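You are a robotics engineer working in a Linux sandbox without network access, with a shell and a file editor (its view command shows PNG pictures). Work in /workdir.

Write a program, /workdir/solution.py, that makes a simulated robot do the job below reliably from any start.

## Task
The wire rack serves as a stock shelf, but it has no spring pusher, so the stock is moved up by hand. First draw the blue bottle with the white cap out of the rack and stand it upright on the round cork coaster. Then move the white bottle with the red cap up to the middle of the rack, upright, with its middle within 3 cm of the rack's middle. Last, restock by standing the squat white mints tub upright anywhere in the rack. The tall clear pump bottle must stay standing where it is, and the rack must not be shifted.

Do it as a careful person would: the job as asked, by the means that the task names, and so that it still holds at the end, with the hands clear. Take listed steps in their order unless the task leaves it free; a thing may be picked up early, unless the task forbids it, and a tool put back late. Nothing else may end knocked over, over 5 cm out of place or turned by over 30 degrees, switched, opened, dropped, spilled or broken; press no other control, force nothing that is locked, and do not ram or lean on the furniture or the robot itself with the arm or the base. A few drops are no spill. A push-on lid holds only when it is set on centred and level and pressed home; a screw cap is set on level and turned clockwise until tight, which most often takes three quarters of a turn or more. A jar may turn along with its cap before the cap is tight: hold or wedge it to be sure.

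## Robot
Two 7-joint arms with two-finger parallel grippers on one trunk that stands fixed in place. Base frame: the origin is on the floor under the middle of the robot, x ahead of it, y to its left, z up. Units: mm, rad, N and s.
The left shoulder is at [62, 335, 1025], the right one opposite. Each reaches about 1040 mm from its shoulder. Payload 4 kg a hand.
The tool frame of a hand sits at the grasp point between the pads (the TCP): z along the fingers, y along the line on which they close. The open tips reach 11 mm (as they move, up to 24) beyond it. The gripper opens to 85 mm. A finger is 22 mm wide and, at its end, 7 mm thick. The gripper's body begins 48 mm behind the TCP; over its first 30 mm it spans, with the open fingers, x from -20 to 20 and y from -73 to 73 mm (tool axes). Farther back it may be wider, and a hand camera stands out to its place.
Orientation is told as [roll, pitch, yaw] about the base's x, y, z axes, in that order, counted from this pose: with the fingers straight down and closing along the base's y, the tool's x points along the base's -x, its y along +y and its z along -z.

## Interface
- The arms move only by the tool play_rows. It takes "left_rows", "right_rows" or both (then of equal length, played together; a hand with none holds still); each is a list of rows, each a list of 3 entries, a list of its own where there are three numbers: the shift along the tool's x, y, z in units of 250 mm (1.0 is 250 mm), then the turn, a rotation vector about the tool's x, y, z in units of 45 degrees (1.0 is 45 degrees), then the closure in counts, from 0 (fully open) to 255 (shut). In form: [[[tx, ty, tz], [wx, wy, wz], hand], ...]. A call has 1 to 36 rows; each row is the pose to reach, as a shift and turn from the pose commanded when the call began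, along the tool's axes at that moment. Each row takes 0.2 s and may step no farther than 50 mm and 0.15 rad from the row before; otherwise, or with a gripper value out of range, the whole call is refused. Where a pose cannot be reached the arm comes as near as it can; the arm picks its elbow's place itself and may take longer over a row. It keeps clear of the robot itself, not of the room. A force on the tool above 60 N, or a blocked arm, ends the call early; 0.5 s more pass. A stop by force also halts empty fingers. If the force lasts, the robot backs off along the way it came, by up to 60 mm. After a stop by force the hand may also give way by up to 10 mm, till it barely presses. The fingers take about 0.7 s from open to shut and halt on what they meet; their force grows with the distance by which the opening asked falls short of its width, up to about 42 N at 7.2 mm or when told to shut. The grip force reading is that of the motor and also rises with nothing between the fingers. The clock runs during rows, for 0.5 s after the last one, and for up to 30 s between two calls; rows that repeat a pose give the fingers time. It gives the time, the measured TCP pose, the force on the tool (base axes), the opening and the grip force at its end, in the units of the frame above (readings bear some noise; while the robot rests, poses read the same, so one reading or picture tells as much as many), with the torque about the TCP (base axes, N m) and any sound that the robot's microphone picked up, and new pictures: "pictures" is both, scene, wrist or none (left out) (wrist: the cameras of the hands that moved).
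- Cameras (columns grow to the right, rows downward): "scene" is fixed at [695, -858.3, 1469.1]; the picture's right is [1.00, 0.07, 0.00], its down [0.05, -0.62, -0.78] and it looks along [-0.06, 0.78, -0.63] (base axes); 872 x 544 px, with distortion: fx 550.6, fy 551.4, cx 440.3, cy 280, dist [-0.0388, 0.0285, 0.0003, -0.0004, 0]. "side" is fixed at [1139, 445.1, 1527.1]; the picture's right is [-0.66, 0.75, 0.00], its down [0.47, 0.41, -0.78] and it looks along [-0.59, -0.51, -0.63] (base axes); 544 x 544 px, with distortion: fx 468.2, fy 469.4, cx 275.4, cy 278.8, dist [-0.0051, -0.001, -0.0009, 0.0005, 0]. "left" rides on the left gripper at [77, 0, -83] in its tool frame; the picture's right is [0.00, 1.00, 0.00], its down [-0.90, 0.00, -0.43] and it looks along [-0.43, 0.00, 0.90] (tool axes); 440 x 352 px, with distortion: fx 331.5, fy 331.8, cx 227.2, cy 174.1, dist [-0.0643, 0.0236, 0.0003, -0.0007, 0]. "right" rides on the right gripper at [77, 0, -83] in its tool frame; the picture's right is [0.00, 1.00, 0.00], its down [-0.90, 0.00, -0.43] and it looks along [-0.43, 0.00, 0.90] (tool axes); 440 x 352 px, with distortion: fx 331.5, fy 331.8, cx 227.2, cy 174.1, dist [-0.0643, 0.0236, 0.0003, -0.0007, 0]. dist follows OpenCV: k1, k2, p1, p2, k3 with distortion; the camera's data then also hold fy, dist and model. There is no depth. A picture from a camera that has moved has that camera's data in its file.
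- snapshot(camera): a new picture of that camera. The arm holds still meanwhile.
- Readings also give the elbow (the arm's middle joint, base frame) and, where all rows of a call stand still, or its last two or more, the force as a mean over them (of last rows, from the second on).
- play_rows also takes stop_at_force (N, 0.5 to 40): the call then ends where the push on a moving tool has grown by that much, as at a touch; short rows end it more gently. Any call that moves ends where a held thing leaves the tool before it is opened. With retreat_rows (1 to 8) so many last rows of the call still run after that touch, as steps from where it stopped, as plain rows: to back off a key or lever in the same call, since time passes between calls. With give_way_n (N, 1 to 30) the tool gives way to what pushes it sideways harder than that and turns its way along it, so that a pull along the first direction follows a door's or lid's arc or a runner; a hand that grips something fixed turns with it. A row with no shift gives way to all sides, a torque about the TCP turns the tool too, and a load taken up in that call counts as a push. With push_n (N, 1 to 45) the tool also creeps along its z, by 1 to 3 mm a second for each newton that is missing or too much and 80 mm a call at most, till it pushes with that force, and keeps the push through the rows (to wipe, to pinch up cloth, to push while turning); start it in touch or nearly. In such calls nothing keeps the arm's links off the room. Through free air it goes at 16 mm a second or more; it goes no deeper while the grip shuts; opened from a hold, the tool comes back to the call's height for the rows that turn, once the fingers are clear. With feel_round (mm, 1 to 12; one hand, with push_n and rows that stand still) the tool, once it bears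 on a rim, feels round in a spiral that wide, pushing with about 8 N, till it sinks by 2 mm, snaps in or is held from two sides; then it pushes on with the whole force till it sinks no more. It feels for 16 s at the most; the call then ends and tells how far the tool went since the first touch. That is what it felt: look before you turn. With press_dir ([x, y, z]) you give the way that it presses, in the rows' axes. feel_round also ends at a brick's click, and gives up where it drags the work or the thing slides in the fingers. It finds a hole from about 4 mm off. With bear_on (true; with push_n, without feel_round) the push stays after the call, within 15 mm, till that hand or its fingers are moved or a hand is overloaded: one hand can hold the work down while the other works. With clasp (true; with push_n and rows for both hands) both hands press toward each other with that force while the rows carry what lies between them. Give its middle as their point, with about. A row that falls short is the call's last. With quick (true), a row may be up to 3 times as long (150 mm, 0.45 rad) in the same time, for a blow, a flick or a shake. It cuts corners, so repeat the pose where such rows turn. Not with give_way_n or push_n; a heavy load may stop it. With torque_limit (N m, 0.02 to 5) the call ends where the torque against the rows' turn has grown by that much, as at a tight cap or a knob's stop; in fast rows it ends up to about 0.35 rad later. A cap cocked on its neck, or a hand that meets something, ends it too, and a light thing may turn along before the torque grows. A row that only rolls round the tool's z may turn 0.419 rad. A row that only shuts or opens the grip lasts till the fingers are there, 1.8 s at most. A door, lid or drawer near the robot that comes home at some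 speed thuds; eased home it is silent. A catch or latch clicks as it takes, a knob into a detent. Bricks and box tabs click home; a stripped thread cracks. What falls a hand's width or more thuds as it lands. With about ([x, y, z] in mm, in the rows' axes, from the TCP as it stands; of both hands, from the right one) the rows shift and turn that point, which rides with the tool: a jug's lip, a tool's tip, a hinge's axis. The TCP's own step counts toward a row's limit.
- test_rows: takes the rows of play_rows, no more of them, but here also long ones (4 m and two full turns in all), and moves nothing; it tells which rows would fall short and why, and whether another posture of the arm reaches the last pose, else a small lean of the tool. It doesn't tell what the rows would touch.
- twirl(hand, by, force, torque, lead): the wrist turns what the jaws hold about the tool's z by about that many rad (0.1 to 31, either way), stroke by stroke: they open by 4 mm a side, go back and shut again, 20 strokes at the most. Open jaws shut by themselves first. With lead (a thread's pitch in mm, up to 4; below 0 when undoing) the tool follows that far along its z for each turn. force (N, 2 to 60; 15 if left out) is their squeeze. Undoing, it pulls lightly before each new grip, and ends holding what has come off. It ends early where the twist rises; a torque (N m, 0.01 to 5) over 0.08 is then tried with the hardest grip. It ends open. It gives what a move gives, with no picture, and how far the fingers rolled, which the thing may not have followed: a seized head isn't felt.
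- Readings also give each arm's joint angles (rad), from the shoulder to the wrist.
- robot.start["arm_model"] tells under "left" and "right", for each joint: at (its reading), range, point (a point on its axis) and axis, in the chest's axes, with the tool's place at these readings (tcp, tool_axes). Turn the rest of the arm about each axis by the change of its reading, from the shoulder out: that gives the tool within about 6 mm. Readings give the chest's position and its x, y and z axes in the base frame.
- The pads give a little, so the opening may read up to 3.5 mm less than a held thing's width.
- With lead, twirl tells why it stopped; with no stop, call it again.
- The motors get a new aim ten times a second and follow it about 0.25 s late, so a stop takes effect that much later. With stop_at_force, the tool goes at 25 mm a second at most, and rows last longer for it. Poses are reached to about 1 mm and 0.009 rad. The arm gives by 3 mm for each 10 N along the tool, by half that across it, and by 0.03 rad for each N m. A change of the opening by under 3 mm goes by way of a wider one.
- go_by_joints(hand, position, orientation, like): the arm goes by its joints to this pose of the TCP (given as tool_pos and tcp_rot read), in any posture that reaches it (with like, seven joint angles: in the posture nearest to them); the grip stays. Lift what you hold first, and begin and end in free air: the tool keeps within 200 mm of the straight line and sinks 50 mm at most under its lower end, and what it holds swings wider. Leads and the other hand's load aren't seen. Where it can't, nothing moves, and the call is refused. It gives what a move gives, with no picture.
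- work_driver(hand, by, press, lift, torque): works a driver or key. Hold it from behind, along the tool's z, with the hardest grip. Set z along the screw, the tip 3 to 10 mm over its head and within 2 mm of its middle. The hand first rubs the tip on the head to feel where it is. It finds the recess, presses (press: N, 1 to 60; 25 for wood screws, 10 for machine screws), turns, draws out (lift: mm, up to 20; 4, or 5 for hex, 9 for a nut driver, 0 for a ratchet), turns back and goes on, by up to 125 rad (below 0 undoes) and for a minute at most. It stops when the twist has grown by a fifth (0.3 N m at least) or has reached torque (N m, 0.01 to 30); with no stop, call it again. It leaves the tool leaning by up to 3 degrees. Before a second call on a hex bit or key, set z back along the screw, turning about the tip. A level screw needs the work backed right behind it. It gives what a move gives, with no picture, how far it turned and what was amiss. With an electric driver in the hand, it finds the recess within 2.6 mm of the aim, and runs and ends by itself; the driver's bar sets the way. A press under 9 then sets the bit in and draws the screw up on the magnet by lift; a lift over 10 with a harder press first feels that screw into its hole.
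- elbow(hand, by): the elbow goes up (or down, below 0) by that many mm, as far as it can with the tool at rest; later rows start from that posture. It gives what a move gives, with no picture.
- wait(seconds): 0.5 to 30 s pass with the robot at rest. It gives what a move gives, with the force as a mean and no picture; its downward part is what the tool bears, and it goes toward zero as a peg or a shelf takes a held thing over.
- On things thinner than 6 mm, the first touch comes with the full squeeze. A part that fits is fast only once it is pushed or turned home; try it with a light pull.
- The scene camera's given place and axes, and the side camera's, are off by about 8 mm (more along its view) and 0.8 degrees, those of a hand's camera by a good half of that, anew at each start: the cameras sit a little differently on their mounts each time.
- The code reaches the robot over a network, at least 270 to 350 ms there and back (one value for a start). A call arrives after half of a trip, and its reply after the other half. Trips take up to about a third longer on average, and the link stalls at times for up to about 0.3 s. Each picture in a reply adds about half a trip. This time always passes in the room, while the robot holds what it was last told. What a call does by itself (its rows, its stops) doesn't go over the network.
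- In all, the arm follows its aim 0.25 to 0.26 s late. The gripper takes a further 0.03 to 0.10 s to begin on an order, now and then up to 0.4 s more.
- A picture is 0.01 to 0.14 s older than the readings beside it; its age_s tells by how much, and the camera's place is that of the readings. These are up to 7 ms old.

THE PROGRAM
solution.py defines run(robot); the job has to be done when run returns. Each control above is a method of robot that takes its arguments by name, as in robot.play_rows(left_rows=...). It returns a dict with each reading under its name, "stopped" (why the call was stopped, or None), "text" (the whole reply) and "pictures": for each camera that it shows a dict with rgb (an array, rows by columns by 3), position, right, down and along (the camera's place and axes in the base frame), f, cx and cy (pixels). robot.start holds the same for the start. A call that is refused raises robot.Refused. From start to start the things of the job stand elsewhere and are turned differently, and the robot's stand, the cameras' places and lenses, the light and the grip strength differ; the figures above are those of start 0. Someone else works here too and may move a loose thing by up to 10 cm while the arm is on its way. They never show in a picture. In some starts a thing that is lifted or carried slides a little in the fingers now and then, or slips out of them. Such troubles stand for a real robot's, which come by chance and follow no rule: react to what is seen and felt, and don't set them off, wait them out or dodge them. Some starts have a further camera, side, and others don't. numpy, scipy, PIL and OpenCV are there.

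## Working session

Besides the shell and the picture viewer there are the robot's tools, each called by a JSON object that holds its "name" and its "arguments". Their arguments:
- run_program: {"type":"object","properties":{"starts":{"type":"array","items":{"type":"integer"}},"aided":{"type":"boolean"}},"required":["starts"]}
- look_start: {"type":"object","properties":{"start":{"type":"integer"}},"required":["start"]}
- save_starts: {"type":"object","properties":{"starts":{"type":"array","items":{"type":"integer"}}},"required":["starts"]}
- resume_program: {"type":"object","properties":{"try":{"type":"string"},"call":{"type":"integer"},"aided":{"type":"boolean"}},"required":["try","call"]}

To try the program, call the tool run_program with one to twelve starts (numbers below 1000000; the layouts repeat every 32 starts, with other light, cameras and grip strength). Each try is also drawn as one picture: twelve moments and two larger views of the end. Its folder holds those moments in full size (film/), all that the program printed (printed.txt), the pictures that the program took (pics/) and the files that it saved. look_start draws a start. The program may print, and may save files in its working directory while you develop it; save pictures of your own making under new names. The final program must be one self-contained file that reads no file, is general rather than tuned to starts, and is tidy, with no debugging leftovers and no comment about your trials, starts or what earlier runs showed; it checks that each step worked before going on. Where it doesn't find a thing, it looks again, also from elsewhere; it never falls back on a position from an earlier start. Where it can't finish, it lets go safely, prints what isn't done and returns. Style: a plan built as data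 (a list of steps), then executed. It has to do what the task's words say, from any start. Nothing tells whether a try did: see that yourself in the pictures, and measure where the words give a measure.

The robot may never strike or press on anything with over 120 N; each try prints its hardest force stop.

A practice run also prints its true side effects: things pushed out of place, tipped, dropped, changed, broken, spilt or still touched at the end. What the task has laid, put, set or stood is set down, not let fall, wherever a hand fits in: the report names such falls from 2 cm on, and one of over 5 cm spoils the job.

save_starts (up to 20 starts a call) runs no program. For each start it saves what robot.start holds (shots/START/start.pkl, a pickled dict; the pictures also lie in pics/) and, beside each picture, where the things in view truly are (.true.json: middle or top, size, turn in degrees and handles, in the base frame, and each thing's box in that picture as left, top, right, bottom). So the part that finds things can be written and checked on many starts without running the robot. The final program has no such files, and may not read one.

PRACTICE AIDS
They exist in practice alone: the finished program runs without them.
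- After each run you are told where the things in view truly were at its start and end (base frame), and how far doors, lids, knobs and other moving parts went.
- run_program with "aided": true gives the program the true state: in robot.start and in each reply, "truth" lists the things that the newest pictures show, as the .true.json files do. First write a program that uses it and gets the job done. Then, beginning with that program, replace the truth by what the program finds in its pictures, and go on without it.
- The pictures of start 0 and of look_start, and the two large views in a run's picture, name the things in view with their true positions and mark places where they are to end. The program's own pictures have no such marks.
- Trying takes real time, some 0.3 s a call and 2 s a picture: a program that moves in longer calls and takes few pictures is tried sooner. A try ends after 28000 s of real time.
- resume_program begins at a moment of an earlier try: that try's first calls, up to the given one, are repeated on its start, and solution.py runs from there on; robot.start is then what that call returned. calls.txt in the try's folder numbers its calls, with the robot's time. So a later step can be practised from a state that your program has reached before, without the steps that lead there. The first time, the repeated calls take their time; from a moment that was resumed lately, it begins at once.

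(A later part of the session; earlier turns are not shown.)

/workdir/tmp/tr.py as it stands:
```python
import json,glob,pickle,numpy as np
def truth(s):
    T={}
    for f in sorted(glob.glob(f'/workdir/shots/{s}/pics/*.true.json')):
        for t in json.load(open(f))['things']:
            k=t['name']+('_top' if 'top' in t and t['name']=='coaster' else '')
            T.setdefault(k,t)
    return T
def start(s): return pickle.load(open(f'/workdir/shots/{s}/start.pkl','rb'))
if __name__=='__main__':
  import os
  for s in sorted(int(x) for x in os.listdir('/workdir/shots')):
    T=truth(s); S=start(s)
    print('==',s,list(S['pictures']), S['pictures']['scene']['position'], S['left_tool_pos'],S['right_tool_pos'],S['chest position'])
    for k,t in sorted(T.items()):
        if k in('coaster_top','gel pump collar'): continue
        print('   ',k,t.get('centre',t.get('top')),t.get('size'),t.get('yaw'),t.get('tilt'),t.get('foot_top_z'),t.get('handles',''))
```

View /workdir/tmp/m8.png

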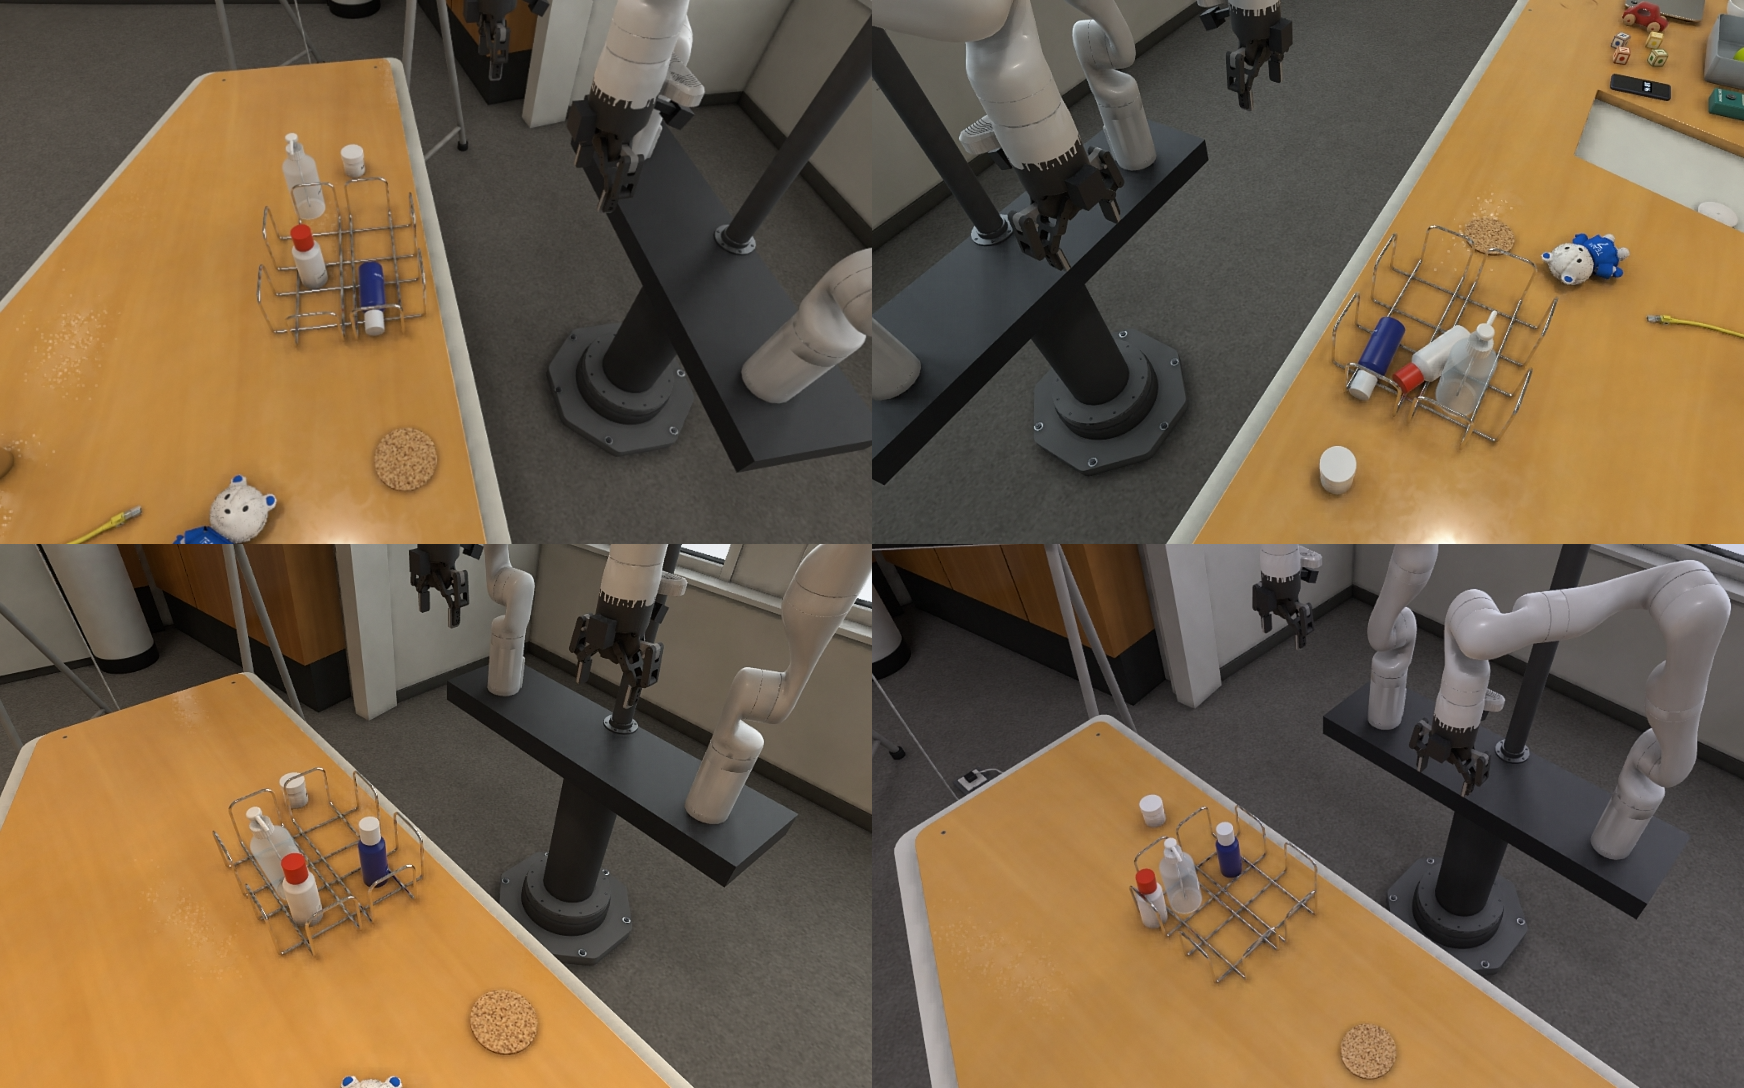

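{"name": "save_starts", "arguments": {"starts": [20,21,22,23,24,25,26,27,28,29,30,31]}}

```text
shots/20: start.pkl, pics/000_scene.true.json, pics/000_right.true.json, pics/000_left.true.json, pics/000_side.true.json
shots/21: start.pkl, pics/000_scene.true.json, pics/000_right.true.json, pics/000_left.true.json, pics/000_side.true.json
shots/22: start.pkl, pics/000_scene.true.json, pics/000_right.true.json, pics/000_left.true.json, pics/000_side.true.json
shots/23: start.pkl, pics/000_scene.true.json, pics/000_right.true.json, pics/000_left.true.json, pics/000_side.true.json
shots/24: start.pkl, pics/000_scene.true.json, pics/000_right.true.json, pics/000_left.true.json, pics/000_side.true.json
shots/25: start.pkl, pics/000_scene.true.json, pics/000_right.true.json, pics/000_left.true.json, pics/000_side.true.json
shots/26: start.pkl, pics/000_scene.true.json, pics/000_right.true.json, pics/000_left.true.json, pics/000_side.true.json
shots/27: start.pkl, pics/000_scene.true.json, pics/000_right.true.json, pics/000_left.true.json, pics/000_side.true.json
shots/28: start.pkl, pics/000_scene.true.json, pics/000_right.true.json, pics/000_left.true.json, pics/000_side.true.json
shots/29: start.pkl, pics/000_scene.true.json, pics/000_right.true.json, pics/000_left.true.json, pics/000_side.true.json
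shots/30: start.pkl, pics/000_scene.true.json, pics/000_right.true.json, pics/000_left.true.json, pics/000_side.true.json
shots/31: start.pkl, pics/000_scene.true.json, pics/000_right.true.json, pics/000_left.true.json, pics/000_side.true.json
```

```bash
cd /workdir; python3 tmp/tr.py | sed -n '/== 20/,$p' | grep -v cap; python3 - <<'E'
from PIL import Image
im=Image.open('shots/5/pics/000_scene.png').crop((390,220,670,450)).resize((1120,920),Image.LANCZOS); im.save('tmp/a.png')
E
```

```text
== 20 ['scene', 'right', 'left', 'side'] [ 679.7 -509.2 1695.9] [417.8, 192.3, 1142.9] [426.8, -171.1, 1122.6] [0.1, 0.1, 1024.8]
    gel pump [782.0, -138.0, 961.0] None None None None [[782.0, -146.0, 968.0]]
    hand gel bottle [782.0, -145.0, 848.0] [68.0, 68.0, 160.0] -90.0 0 [768.0, 928.0] 
    hand lotion bottle [664.0, 20.0, 796.0] [48.0, 48.0, 115.0] -24.0 86 [762.0, 829.0] 
    lens cleaner bottle [784.0, 18.0, 827.0] [52.0, 52.0, 115.0] -100.0 40 [762.0, 891.0] 
    mints tub [670.0, -358.0, 794.0] [48.0, 48.0, 52.0] -90.0 0 [768.0, 820.0] 
    wire rack [722.0, -73.0, 778.0] [280.0, 240.0] -90.0 None None 
== 21 ['scene', 'right', 'left', 'side'] [1004.1  527.9 1554.9] [364.8, 91.7, 1142.5] [413.2, -202.0, 1112.7] [-0.1, -0.1, 1024.9]
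    hand gel bottle [927.0, -278.0, 848.0] [68.0, 68.0, 160.0] -90.0 0 [768.0, 928.0] 
    hand lotion bottle [802.0, -126.0, 825.0] [48.0, 48.0, 115.0] -90.0 0 [768.0, 883.0] 
    lens cleaner bottle [924.0, -136.0, 825.0] [52.0, 52.0, 115.0] -90.0 0 [768.0, 883.0] 
    mints tub [820.0, -391.0, 794.0] [48.0, 48.0, 52.0] -90.0 0 [768.0, 820.0] 
    wire rack [872.0, -56.0, 778.0] [280.0, 240.0] -90.0 None None 
== 22 ['scene', 'right', 'left', 'side'] [1054.9  332.9 1709.7] [451.8, 84.6, 1117.4] [456.5, -295.0, 1068.3] [-0.0, -0.2, 1024.8]
    gel pump [732.0, -228.0, 961.0] None None None None [[732.0, -235.0, 968.0]]
    hand gel bottle [732.0, -235.0, 848.0] [68.0, 68.0, 160.0] -91.0 0 [768.0, 928.0] 
    hand lotion bottle [645.0, -76.0, 825.0] [48.0, 48.0, 115.0] -91.0 0 [768.0, 883.0] 
    lens cleaner bottle [742.0, -69.0, 825.0] [52.0, 52.0, 115.0] -89.0 0 [768.0, 883.0] 
    mints tub [620.0, -439.0, 794.0] [48.0, 48.0, 52.0] -90.0 0 [768.0, 820.0] 
    wire rack [682.0, -154.0, 778.0] [280.0, 240.0] -90.0 None None 
== 23 ['scene', 'right', 'left', 'side'] [ 852.  1174.1 1725.6] [408.8, 210.5, 1132.6] [422.5, -181.6, 1106.6] [0.0, 0.2, 1024.8]
    hand gel bottle [886.0, -81.0, 848.0] [68.0, 68.0, 160.0] -84.0 0 [768.0, 928.0] 
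    hand lotion bottle [782.0, 127.0, 796.0] [48.0, 48.0, 115.0] 27.0 97 [760.0, 831.0] 
    lens cleaner bottle [892.0, -14.0, 825.0] [52.0, 52.0, 115.0] -90.0 0 [768.0, 883.0] 
    mints tub [770.0, -264.0, 794.0] [48.0, 48.0, 52.0] -90.0 0 [768.0, 820.0] 
    wire rack [839.0, -9.0, 778.0] [280.0, 240.0] -90.0 None None 
== 24 ['scene', 'right', 'left', 'side'] [1237.1  629.8 1476.9] [475.0, 263.6, 1063.8] [359.0, -112.8, 1164.7] [-0.0, -0.1, 1024.9]
    gel pump [744.0, 217.0, 797.0] None None None None [[738.0, 213.0, 790.0]]
    hand gel bottle [855.0, 197.0, 811.0] [68.0, 68.0, 160.0] -85.0 100 [750.0, 872.0] 
    hand lotion bottle [802.0, 103.0, 825.0] [48.0, 48.0, 115.0] -90.0 0 [768.0, 883.0] 
    lens cleaner bottle [941.0, 102.0, 825.0] [52.0, 52.0, 115.0] -88.0 0 [768.0, 883.0] 
    mints tub [820.0, -182.0, 794.0] [48.0, 48.0, 52.0] -90.0 0 [768.0, 820.0] 
    wire rack [872.0, 103.0, 778.0] [280.0, 240.0] -90.0 None None 
== 25 ['scene', 'right', 'left', 'side'] [ 871.   588.2 1544.7] [439.6, 135.3, 1074.7] [411.1, -206.0, 1098.4] [-0.1, -0.2, 1024.8]
    gel pump [550.0, -77.0, 795.0] None None None None [[543.0, -83.0, 789.0]]
    hand gel bottle [661.0, -95.0, 809.0] [68.0, 68.0, 160.0] -89.0 100 [749.0, 870.0] 
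    hand lotion bottle [648.0, -15.0, 825.0] [48.0, 48.0, 115.0] -90.0 0 [768.0, 883.0] 
    lens cleaner bottle [824.0, -15.0, 825.0] [52.0, 52.0, 115.0] -91.0 0 [768.0, 883.0] 
    mints tub [666.0, -300.0, 794.0] [48.0, 48.0, 52.0] -90.0 0 [768.0, 820.0] 
    wire rack [698.0, -15.0, 778.0] [280.0, 240.0] -90.0 None None 
== 26 ['scene', 'right', 'left', 'side'] [1289.3  324.1 1572.3] [449.7, 96.1, 1099.5] [447.9, -308.1, 1095.8] [0.0, 0.1, 1024.9]
    coaster [641.0, 296.0, 771.0] [100.0, 100.0, 6.0] -65.0 0 [768.0, 774.0] 
    gel pump [824.0, -255.0, 961.0] None None None None [[822.0, -263.0, 968.0]]
    hand gel bottle [822.0, -263.0, 848.0] [68.0, 68.0, 160.0] -107.0 0 [768.0, 928.0] 
    hand lotion bottle [702.0, -270.0, 825.0] [48.0, 48.0, 115.0] -90.0 0 [768.0, 883.0] 
    lens cleaner bottle [890.0, -278.0, 827.0] [52.0, 52.0, 115.0] -91.0 4 [768.0, 886.0] 
    mints tub [720.0, -485.0, 794.0] [48.0, 48.0, 52.0] -90.0 0 [768.0, 820.0] 
    wire rack [767.0, -192.0, 778.0] [280.0, 240.0] -90.0 None None 
== 27 ['scene', 'right', 'left', 'side'] [ 822.6 -465.2 1582.7] [438.2, 321.6, 1085.7] [431.6, -158.9, 1072.3] [-0.0, -0.2, 1024.9]
    hand gel bottle [915.0, 1.0, 843.0] [68.0, 68.0, 160.0] -73.0 49 [758.0, 928.0] 
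    hand lotion bottle [841.0, 88.0, 795.0] [48.0, 48.0, 115.0] 172.0 96 [757.0, 832.0] 
    lens cleaner bottle [942.0, 179.0, 825.0] [52.0, 52.0, 115.0] -90.0 0 [768.0, 883.0] 
    mints tub [820.0, -196.0, 794.0] [48.0, 48.0, 52.0] -90.0 0 [768.0, 820.0] 
    wire rack [877.0, 97.0, 778.0] [280.0, 240.0] -90.0 None None 
== 28 ['scene', 'right', 'left', 'side'] [ 984.3  531.7 1621.5] [363.1, 97.9, 1164.3] [409.4, -208.7, 1156.3] [-0.2, -0.0, 1024.8]
    hand gel bottle [876.0, -217.0, 848.0] [68.0, 68.0, 160.0] -89.0 1 [768.0, 929.0] 
    hand lotion bottle [760.0, -57.0, 794.0] [48.0, 48.0, 115.0] 17.0 94 [761.0, 827.0] 
    lens cleaner bottle [878.0, -58.0, 796.0] [52.0, 52.0, 115.0] 7.0 94 [760.0, 831.0] 
    mints tub [770.0, -419.0, 794.0] [48.0, 48.0, 52.0] -90.0 0 [768.0, 820.0] 
    wire rack [822.0, -134.0, 778.0] [280.0, 240.0] -90.0 None None 
== 29 ['scene', 'right', 'left', 'side'] [ 707.2 -448.8 1554.1] [365.6, 278.9, 1150.3] [369.6, -68.8, 1153.3] [0.1, -0.1, 1024.8]
    hand gel bottle [890.0, 56.0, 812.0] [68.0, 68.0, 160.0] -118.0 90 [771.0, 853.0] 
    hand lotion bottle [752.0, 223.0, 825.0] [48.0, 48.0, 115.0] -90.0 0 [768.0, 883.0] 
    lens cleaner bottle [884.0, 254.0, 827.0] [52.0, 52.0, 115.0] -100.0 40 [762.0, 891.0] 
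    mints tub [770.0, -72.0, 794.0] [48.0, 48.0, 52.0] -90.0 0 [768.0, 820.0] 
    wire rack [822.0, 163.0, 778.0] [280.0, 240.0] -90.0 None None 
== 30 ['scene', 'right', 'left', 'side'] [ 805.5  644.4 1624.1] [438.1, 139.5, 1070.9] [406.8, -214.5, 1158.7] [0.0, -0.1, 1024.7]
    hand gel bottle [955.0, -191.0, 848.0] [68.0, 68.0, 160.0] -90.0 0 [768.0, 928.0] 
    hand lotion bottle [666.0, -20.0, 800.0] [48.0, 48.0, 115.0] 120.0 100 [764.0, 836.0] 
    lens cleaner bottle [953.0, -100.0, 825.0] [52.0, 52.0, 115.0] -90.0 0 [768.0, 883.0] 
    mints tub [770.0, -350.0, 794.0] [48.0, 48.0, 52.0] -90.0 0 [768.0, 820.0] 
    wire rack [778.0, -40.0, 778.0] [280.0, 240.0] -90.0 None None 
== 31 ['scene', 'right', 'left', 'side'] [ 669.6 -655.8 1639.3] [450.3, 92.9, 1126.7] [392.5, -239.9, 1119.8] [-0.0, 0.1, 1024.9]
    hand gel bottle [927.0, -281.0, 848.0] [68.0, 68.0, 160.0] -90.0 0 [768.0, 928.0] 
    hand lotion bottle [802.0, -129.0, 825.0] [48.0, 48.0, 115.0] -90.0 0 [768.0, 883.0] 
    lens cleaner bottle [942.0, -129.0, 825.0] [52.0, 52.0, 115.0] -90.0 0 [768.0, 883.0] 
    mints tub [820.0, -414.0, 794.0] [48.0, 48.0, 52.0] -90.0 0 [768.0, 820.0] 
    wire rack [872.0, -199.0, 778.0] [280.0, 240.0] -90.0 None None 
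```

View /workdir/tmp/a.png

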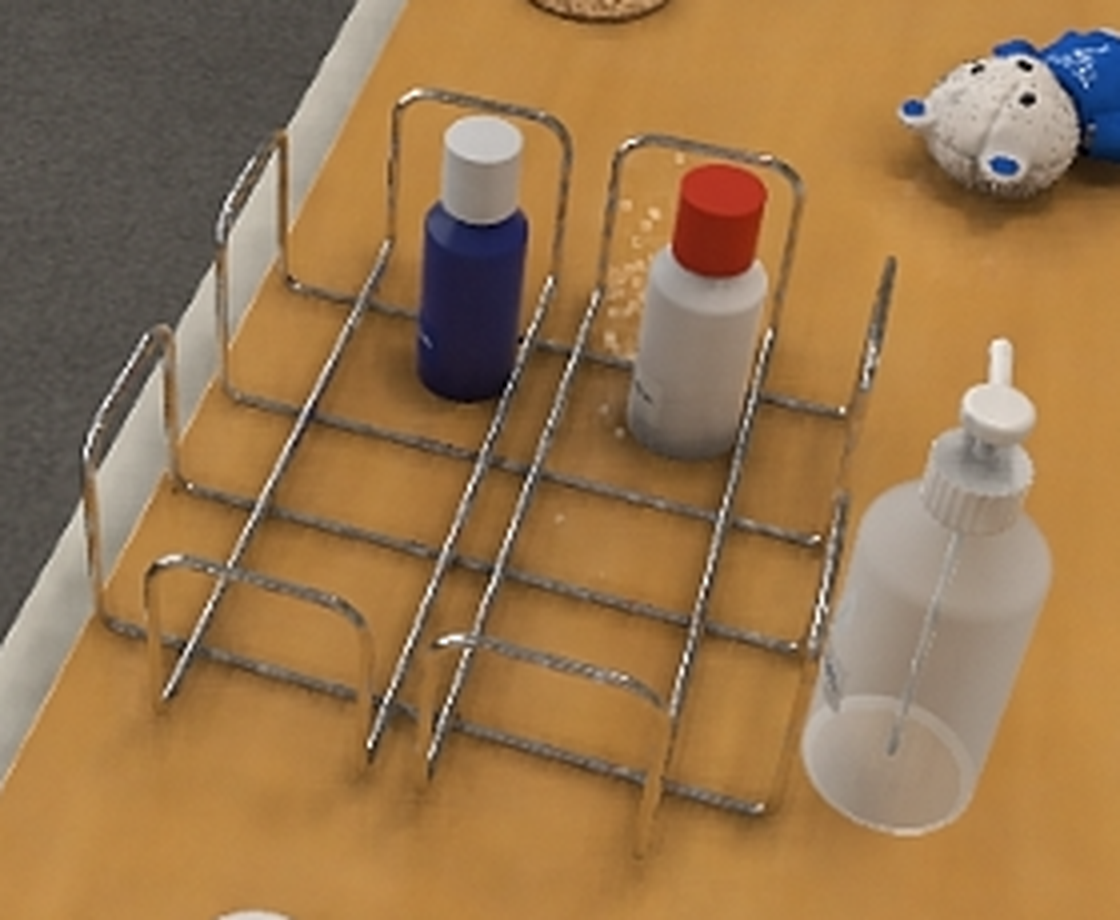

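```bash
cd /workdir; cat > tmp/cam.py <<'E'
import numpy as np, cv2
def project(c,P):
    P=np.atleast_2d(np.asarray(P,float))-c['position']
    z=P@c['along']; x=P@c['right']/z; y=P@c['down']/z
    k1,k2,p1,p2,k3=c.get('dist',[0]*5)
    r=x*x+y*y; g=1+k1*r+k2*r*r+k3*r**3
    xd=x*g+2*p1*x*y+p2*(r+2*x*x); yd=y*g+p1*(r+2*y*y)+2*p2*x*y
    return np.stack([c['f']*xd+c['cx'],c.get('fy',c['f'])*yd+c['cy']],-1)
E
cat > tmp/crops.py <<'E'
import sys; sys.path.insert(0,'/workdir/tmp')
from tr import *; from cam import *
def crop(s,cam,size=430):
    S=start(s);T=truth(s);c=S['pictures'][cam]
    r=np.array(T['wire rack']['top'])+[0,0,40]
    u=project(c,r)[0]; d=np.linalg.norm(r-c['position']); h=c['f']*230/d
    M=np.array([[size/2/h,0,size/2-u[0]*size/2/h],[0,size/2/h,size/2-u[1]*size/2/h]])
    im=cv2.warpAffine(c['rgb'],M,(size,size),flags=cv2.INTER_CUBIC)
    cv2.putText(im,f'{s} {cam}',(5,20),0,0.7,(0,255,0),2); return im
if __name__=='__main__':
    L=[(s,c) for s in map(int,sys.argv[2:]) for c in ('scene','side')]
    ims=[crop(*l) for l in L]
    while len(ims)%4: ims.append(ims[0]*0)
    cv2.imwrite(sys.argv[1],np.vstack([np.hstack(ims[i:i+4]) for i in range(0,len(ims),4)])[...,::-1])
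E
python3 tmp/crops.py tmp/a.png 3 8 9 20 23 24; python3 tmp/crops.py tmp/b.png 25 27 28 29 30 15
```

```text
(no output)
```

View /workdir/tmp/a.png

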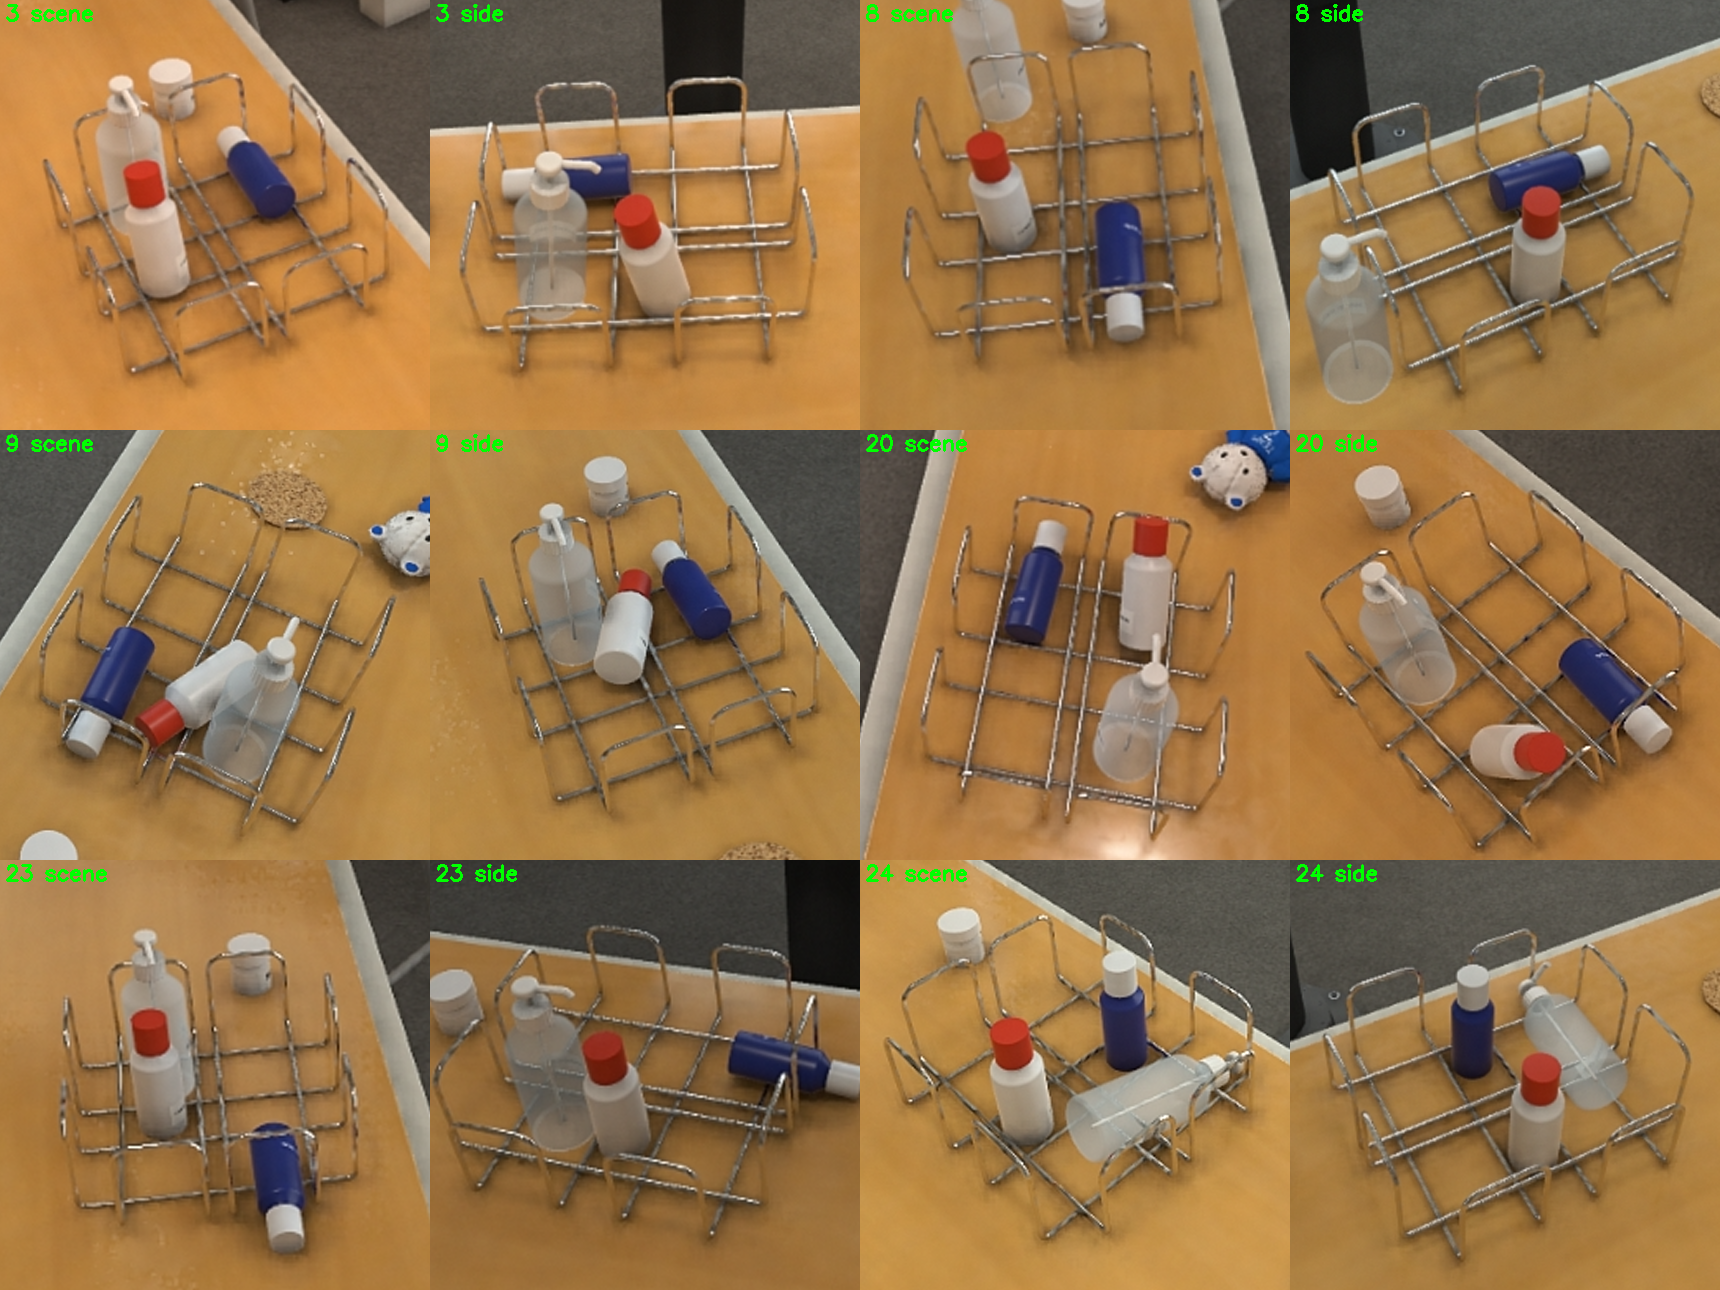

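View /workdir/tmp/b.png

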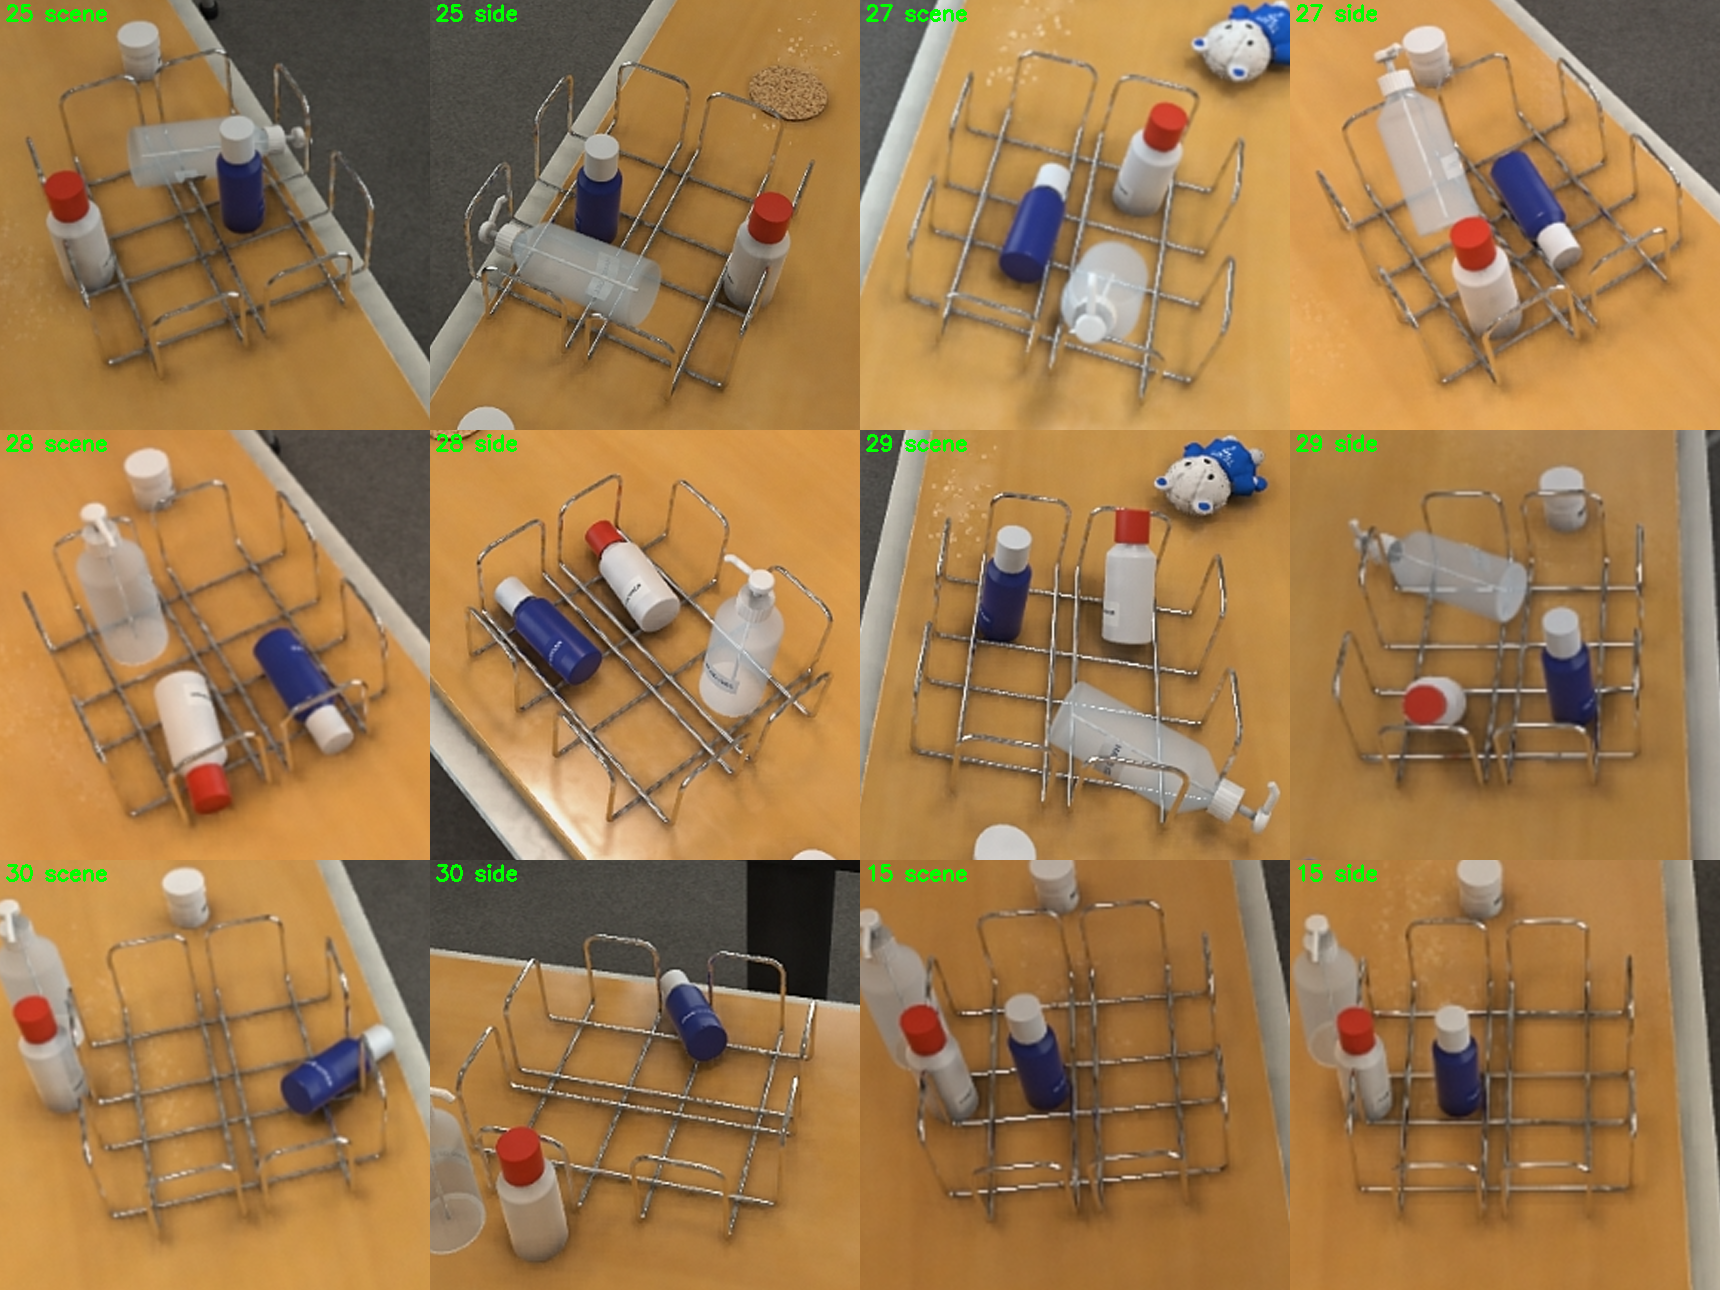

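```bash
cd /workdir; cat > tmp/x.py <<'E'
import sys; sys.path.insert(0,'/workdir/tmp')
from tr import *; from cam import *
np.set_printoptions(linewidth=200,suppress=True,precision=2)
for s in range(0,32,2):
    S=start(s); print(s,np.array(S['left_joint angles']),np.array(S['right_joint angles']),S['right_elbow'],S['left_tcp_rot'],list(S['pictures']), [S['pictures'][c]['rgb'].shape[:2]+(S['pictures'][c]['f'],) for c in ('scene','left')])
for s in (0,5):
  m=start(s)['arm_model']
  for h in m:
    p=np.array(m[h]['point']); print(h,np.linalg.norm(p[3]-p[1]),np.linalg.norm(p[5]-p[3]),np.linalg.norm(np.array(m[h]['tcp'])-p[5]), m[h]['range'][3],m[h]['axis'][0])
ims=[np.hstack([start(s)['pictures'][c]['rgb'] for s in ss for c in('right','left')]) for ss in ((1,3),(22,26))]
cv2.imwrite('tmp/a.png',np.vstack(ims)[...,::-1])
a=start(0)['pictures']['scene']['rgb'][0:290,110:310]; b=start(6)['pictures']['scene']['rgb'][0:290,140:340];c=start(0)['pictures']['side']['rgb'][0:290,280:480]; d=start(9)['pictures']['scene']['rgb'][0:290,70:270]
cv2.imwrite('tmp/b.png',cv2.resize(np.clip(255*(np.hstack([a,c,d])/255.)**0.55,0,255).astype(np.uint8),None,fx=3,fy=3,interpolation=cv2.INTER_CUBIC)[...,::-1])
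E
python3 tmp/x.py
```

```text
0 [ 0.39  0.39 -0.29  1.21  0.11  1.55  2.48] [ 2.09 -0.58  1.44  1.57  0.57  1.64  2.51] [180.5, -517.1, 1379.5] [0.0, 0.0, 0.0] ['scene', 'right', 'left', 'side'] [(544, 872, 550.6), (352, 440, 331.5)]
2 [-0.73  0.47 -1.56  1.57  0.47  1.57  2.31] [ 0.23  0.34 -0.43  1.19  0.14  1.64  2.51] [194.2, -305.4, 1421.5] [0.0, 0.0, 0.0] ['scene', 'right', 'left', 'side'] [(544, 872, 498.8), (352, 440, 331.5)]
4 [ 0.45  0.4   0.8   1.41 -0.29  1.45 -2.79] [ 0.09  0.33 -0.57  1.34  0.18  1.52  2.49] [193.0, -321.7, 1423.8] [0.0, -0.002, 0.0] ['scene', 'right', 'left', 'side'] [(544, 872, 494.3), (352, 440, 331.5)]
6 [ 0.1   0.32 -0.52  1.42  0.16  1.44  2.52] [-0.48  0.28 -1.11  1.38  0.25  1.63  2.55] [155.1, -386.3, 1429.7] [0.0, 0.0, 0.0] ['scene', 'right', 'left', 'side'] [(544, 872, 554.1), (352, 440, 331.5)]
8 [ 0.14  0.26 -0.41  1.35  0.1   1.55  2.61] [-0.53  0.52 -1.19  1.42  0.48  1.52  2.51] [234.1, -442.9, 1392.7] [0.0, 0.0, 0.0] ['scene', 'right', 'left', 'side'] [(544, 872, 507.1), (352, 440, 331.5)]
10 [-0.56  0.2  -1.03  1.53  0.17  1.51  2.67] [ 0.06  0.3  -0.56  1.33  0.16  1.55  2.54] [180.4, -330.4, 1425.8] [0.0, -0.002, 0.0] ['scene', 'right', 'left', 'side'] [(544, 872, 538.8), (352, 440, 331.5)]
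12 [ 0.58  0.24  0.94  1.58 -0.19  1.42 -2.77] [ 0.65  0.18 -0.02  1.3   0.    1.66  2.48] [121.5, -288.2, 1436.4] [0.0, -0.002, 0.0] ['scene', 'right', 'left', 'side'] [(544, 872, 542.9), (352, 440, 331.5)]
14 [ 0.23  0.37 -0.43  1.38  0.15  1.42  2.48] [-0.44  0.32 -1.08  1.53  0.28  1.46  2.48] [170.7, -391.4, 1423.6] [0.0, 0.0, 0.0] ['scene', 'right', 'left', 'side'] [(544, 872, 709.3), (352, 440, 331.5)]
16 [-0.26  0.24 -0.45  1.5   0.11  1.42  2.94] [ 0.74  0.33 -0.05  1.42  0.02  1.39  2.35] [164.6, -242.2, 1422.8] [0.0, 0.0, 0.0] ['scene', 'right', 'left', 'side'] [(544, 872, 635.9), (352, 440, 331.5)]
18 [-0.01  0.26 -0.55  1.46  0.14  1.46  2.59] [-0.25  0.42 -0.76  1.38  0.29  1.46  2.65] [221.7, -381.2, 1410.7] [0.0, 0.0, 0.0] ['scene', 'right', 'left', 'side'] [(544, 872, 498.3), (352, 440, 331.5)]
20 [ 0.08  0.18 -0.36  1.36  0.07  1.61  2.71] [-0.06  0.26 -0.62  1.37  0.15  1.57  2.59] [162.0, -343.3, 1435.1] [0.0, 0.0, 0.0] ['scene', 'right', 'left', 'side'] [(544, 872, 471.0), (352, 440, 331.5)]
22 [ 0.39  0.38 -0.27  1.18  0.1   1.6   2.5 ] [-0.77  0.57 -1.44  1.52  0.56  1.54  2.48] [211.1, -492.6, 1383.9] [-0.002, 0.0, 0.0] ['scene', 'right', 'left', 'side'] [(544, 872, 604.0), (352, 440, 331.5)]
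24 [-0.14  0.3  -0.4   1.48  0.12  1.39  2.87] [ 0.59  0.14 -0.05  1.33  0.01  1.67  2.51] [107.5, -306.7, 1442.9] [0.0, 0.0, 0.0] ['scene', 'right', 'left', 'side'] [(544, 872, 495.1), (352, 440, 331.5)]
26 [ 0.27  0.37 -0.42  1.26  0.15  1.54  2.48] [-0.83  0.52 -1.44  1.47  0.51  1.6   2.56] [189.0, -484.4, 1395.9] [0.0, 0.0, 0.0] ['scene', 'right', 'left', 'side'] [(544, 872, 709.3), (352, 440, 331.5)]
28 [ 0.54  0.17 -0.14  1.29  0.02  1.68  2.47] [-0.38  0.23 -0.94  1.34  0.19  1.66  2.62] [141.7, -370.2, 1435.7] [0.0, 0.0, 0.0] ['scene', 'right', 'left', 'side'] [(544, 872, 461.0), (352, 440, 331.5)]
30 [ 0.15  0.3  -0.43  1.45  0.13  1.42  2.56] [-0.4   0.21 -0.93  1.34  0.17  1.67  2.64] [136.0, -369.6, 1436.9] [0.0, 0.0, 0.0] ['scene', 'right', 'left', 'side'] [(544, 872, 464.6), (352, 440, 331.5)]
left 420.74967617337506 314.339911560718 309.50006462034867 [0.03491, 2.53073] [0.0, 0.0, -1.0]
right 420.8670811550839 314.4122930166694 309.5004038769578 [0.03491, 2.53073] [0.0, 0.0, 1.0]
left 420.77320494537196 314.4523175300192 309.5003231016084 [0.03491, 2.53073] [0.0, 0.0, -1.0]
right 420.72947365260734 314.39188920835727 309.50003231017604 [0.03491, 2.53073] [0.0, 0.0, 1.0]
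```

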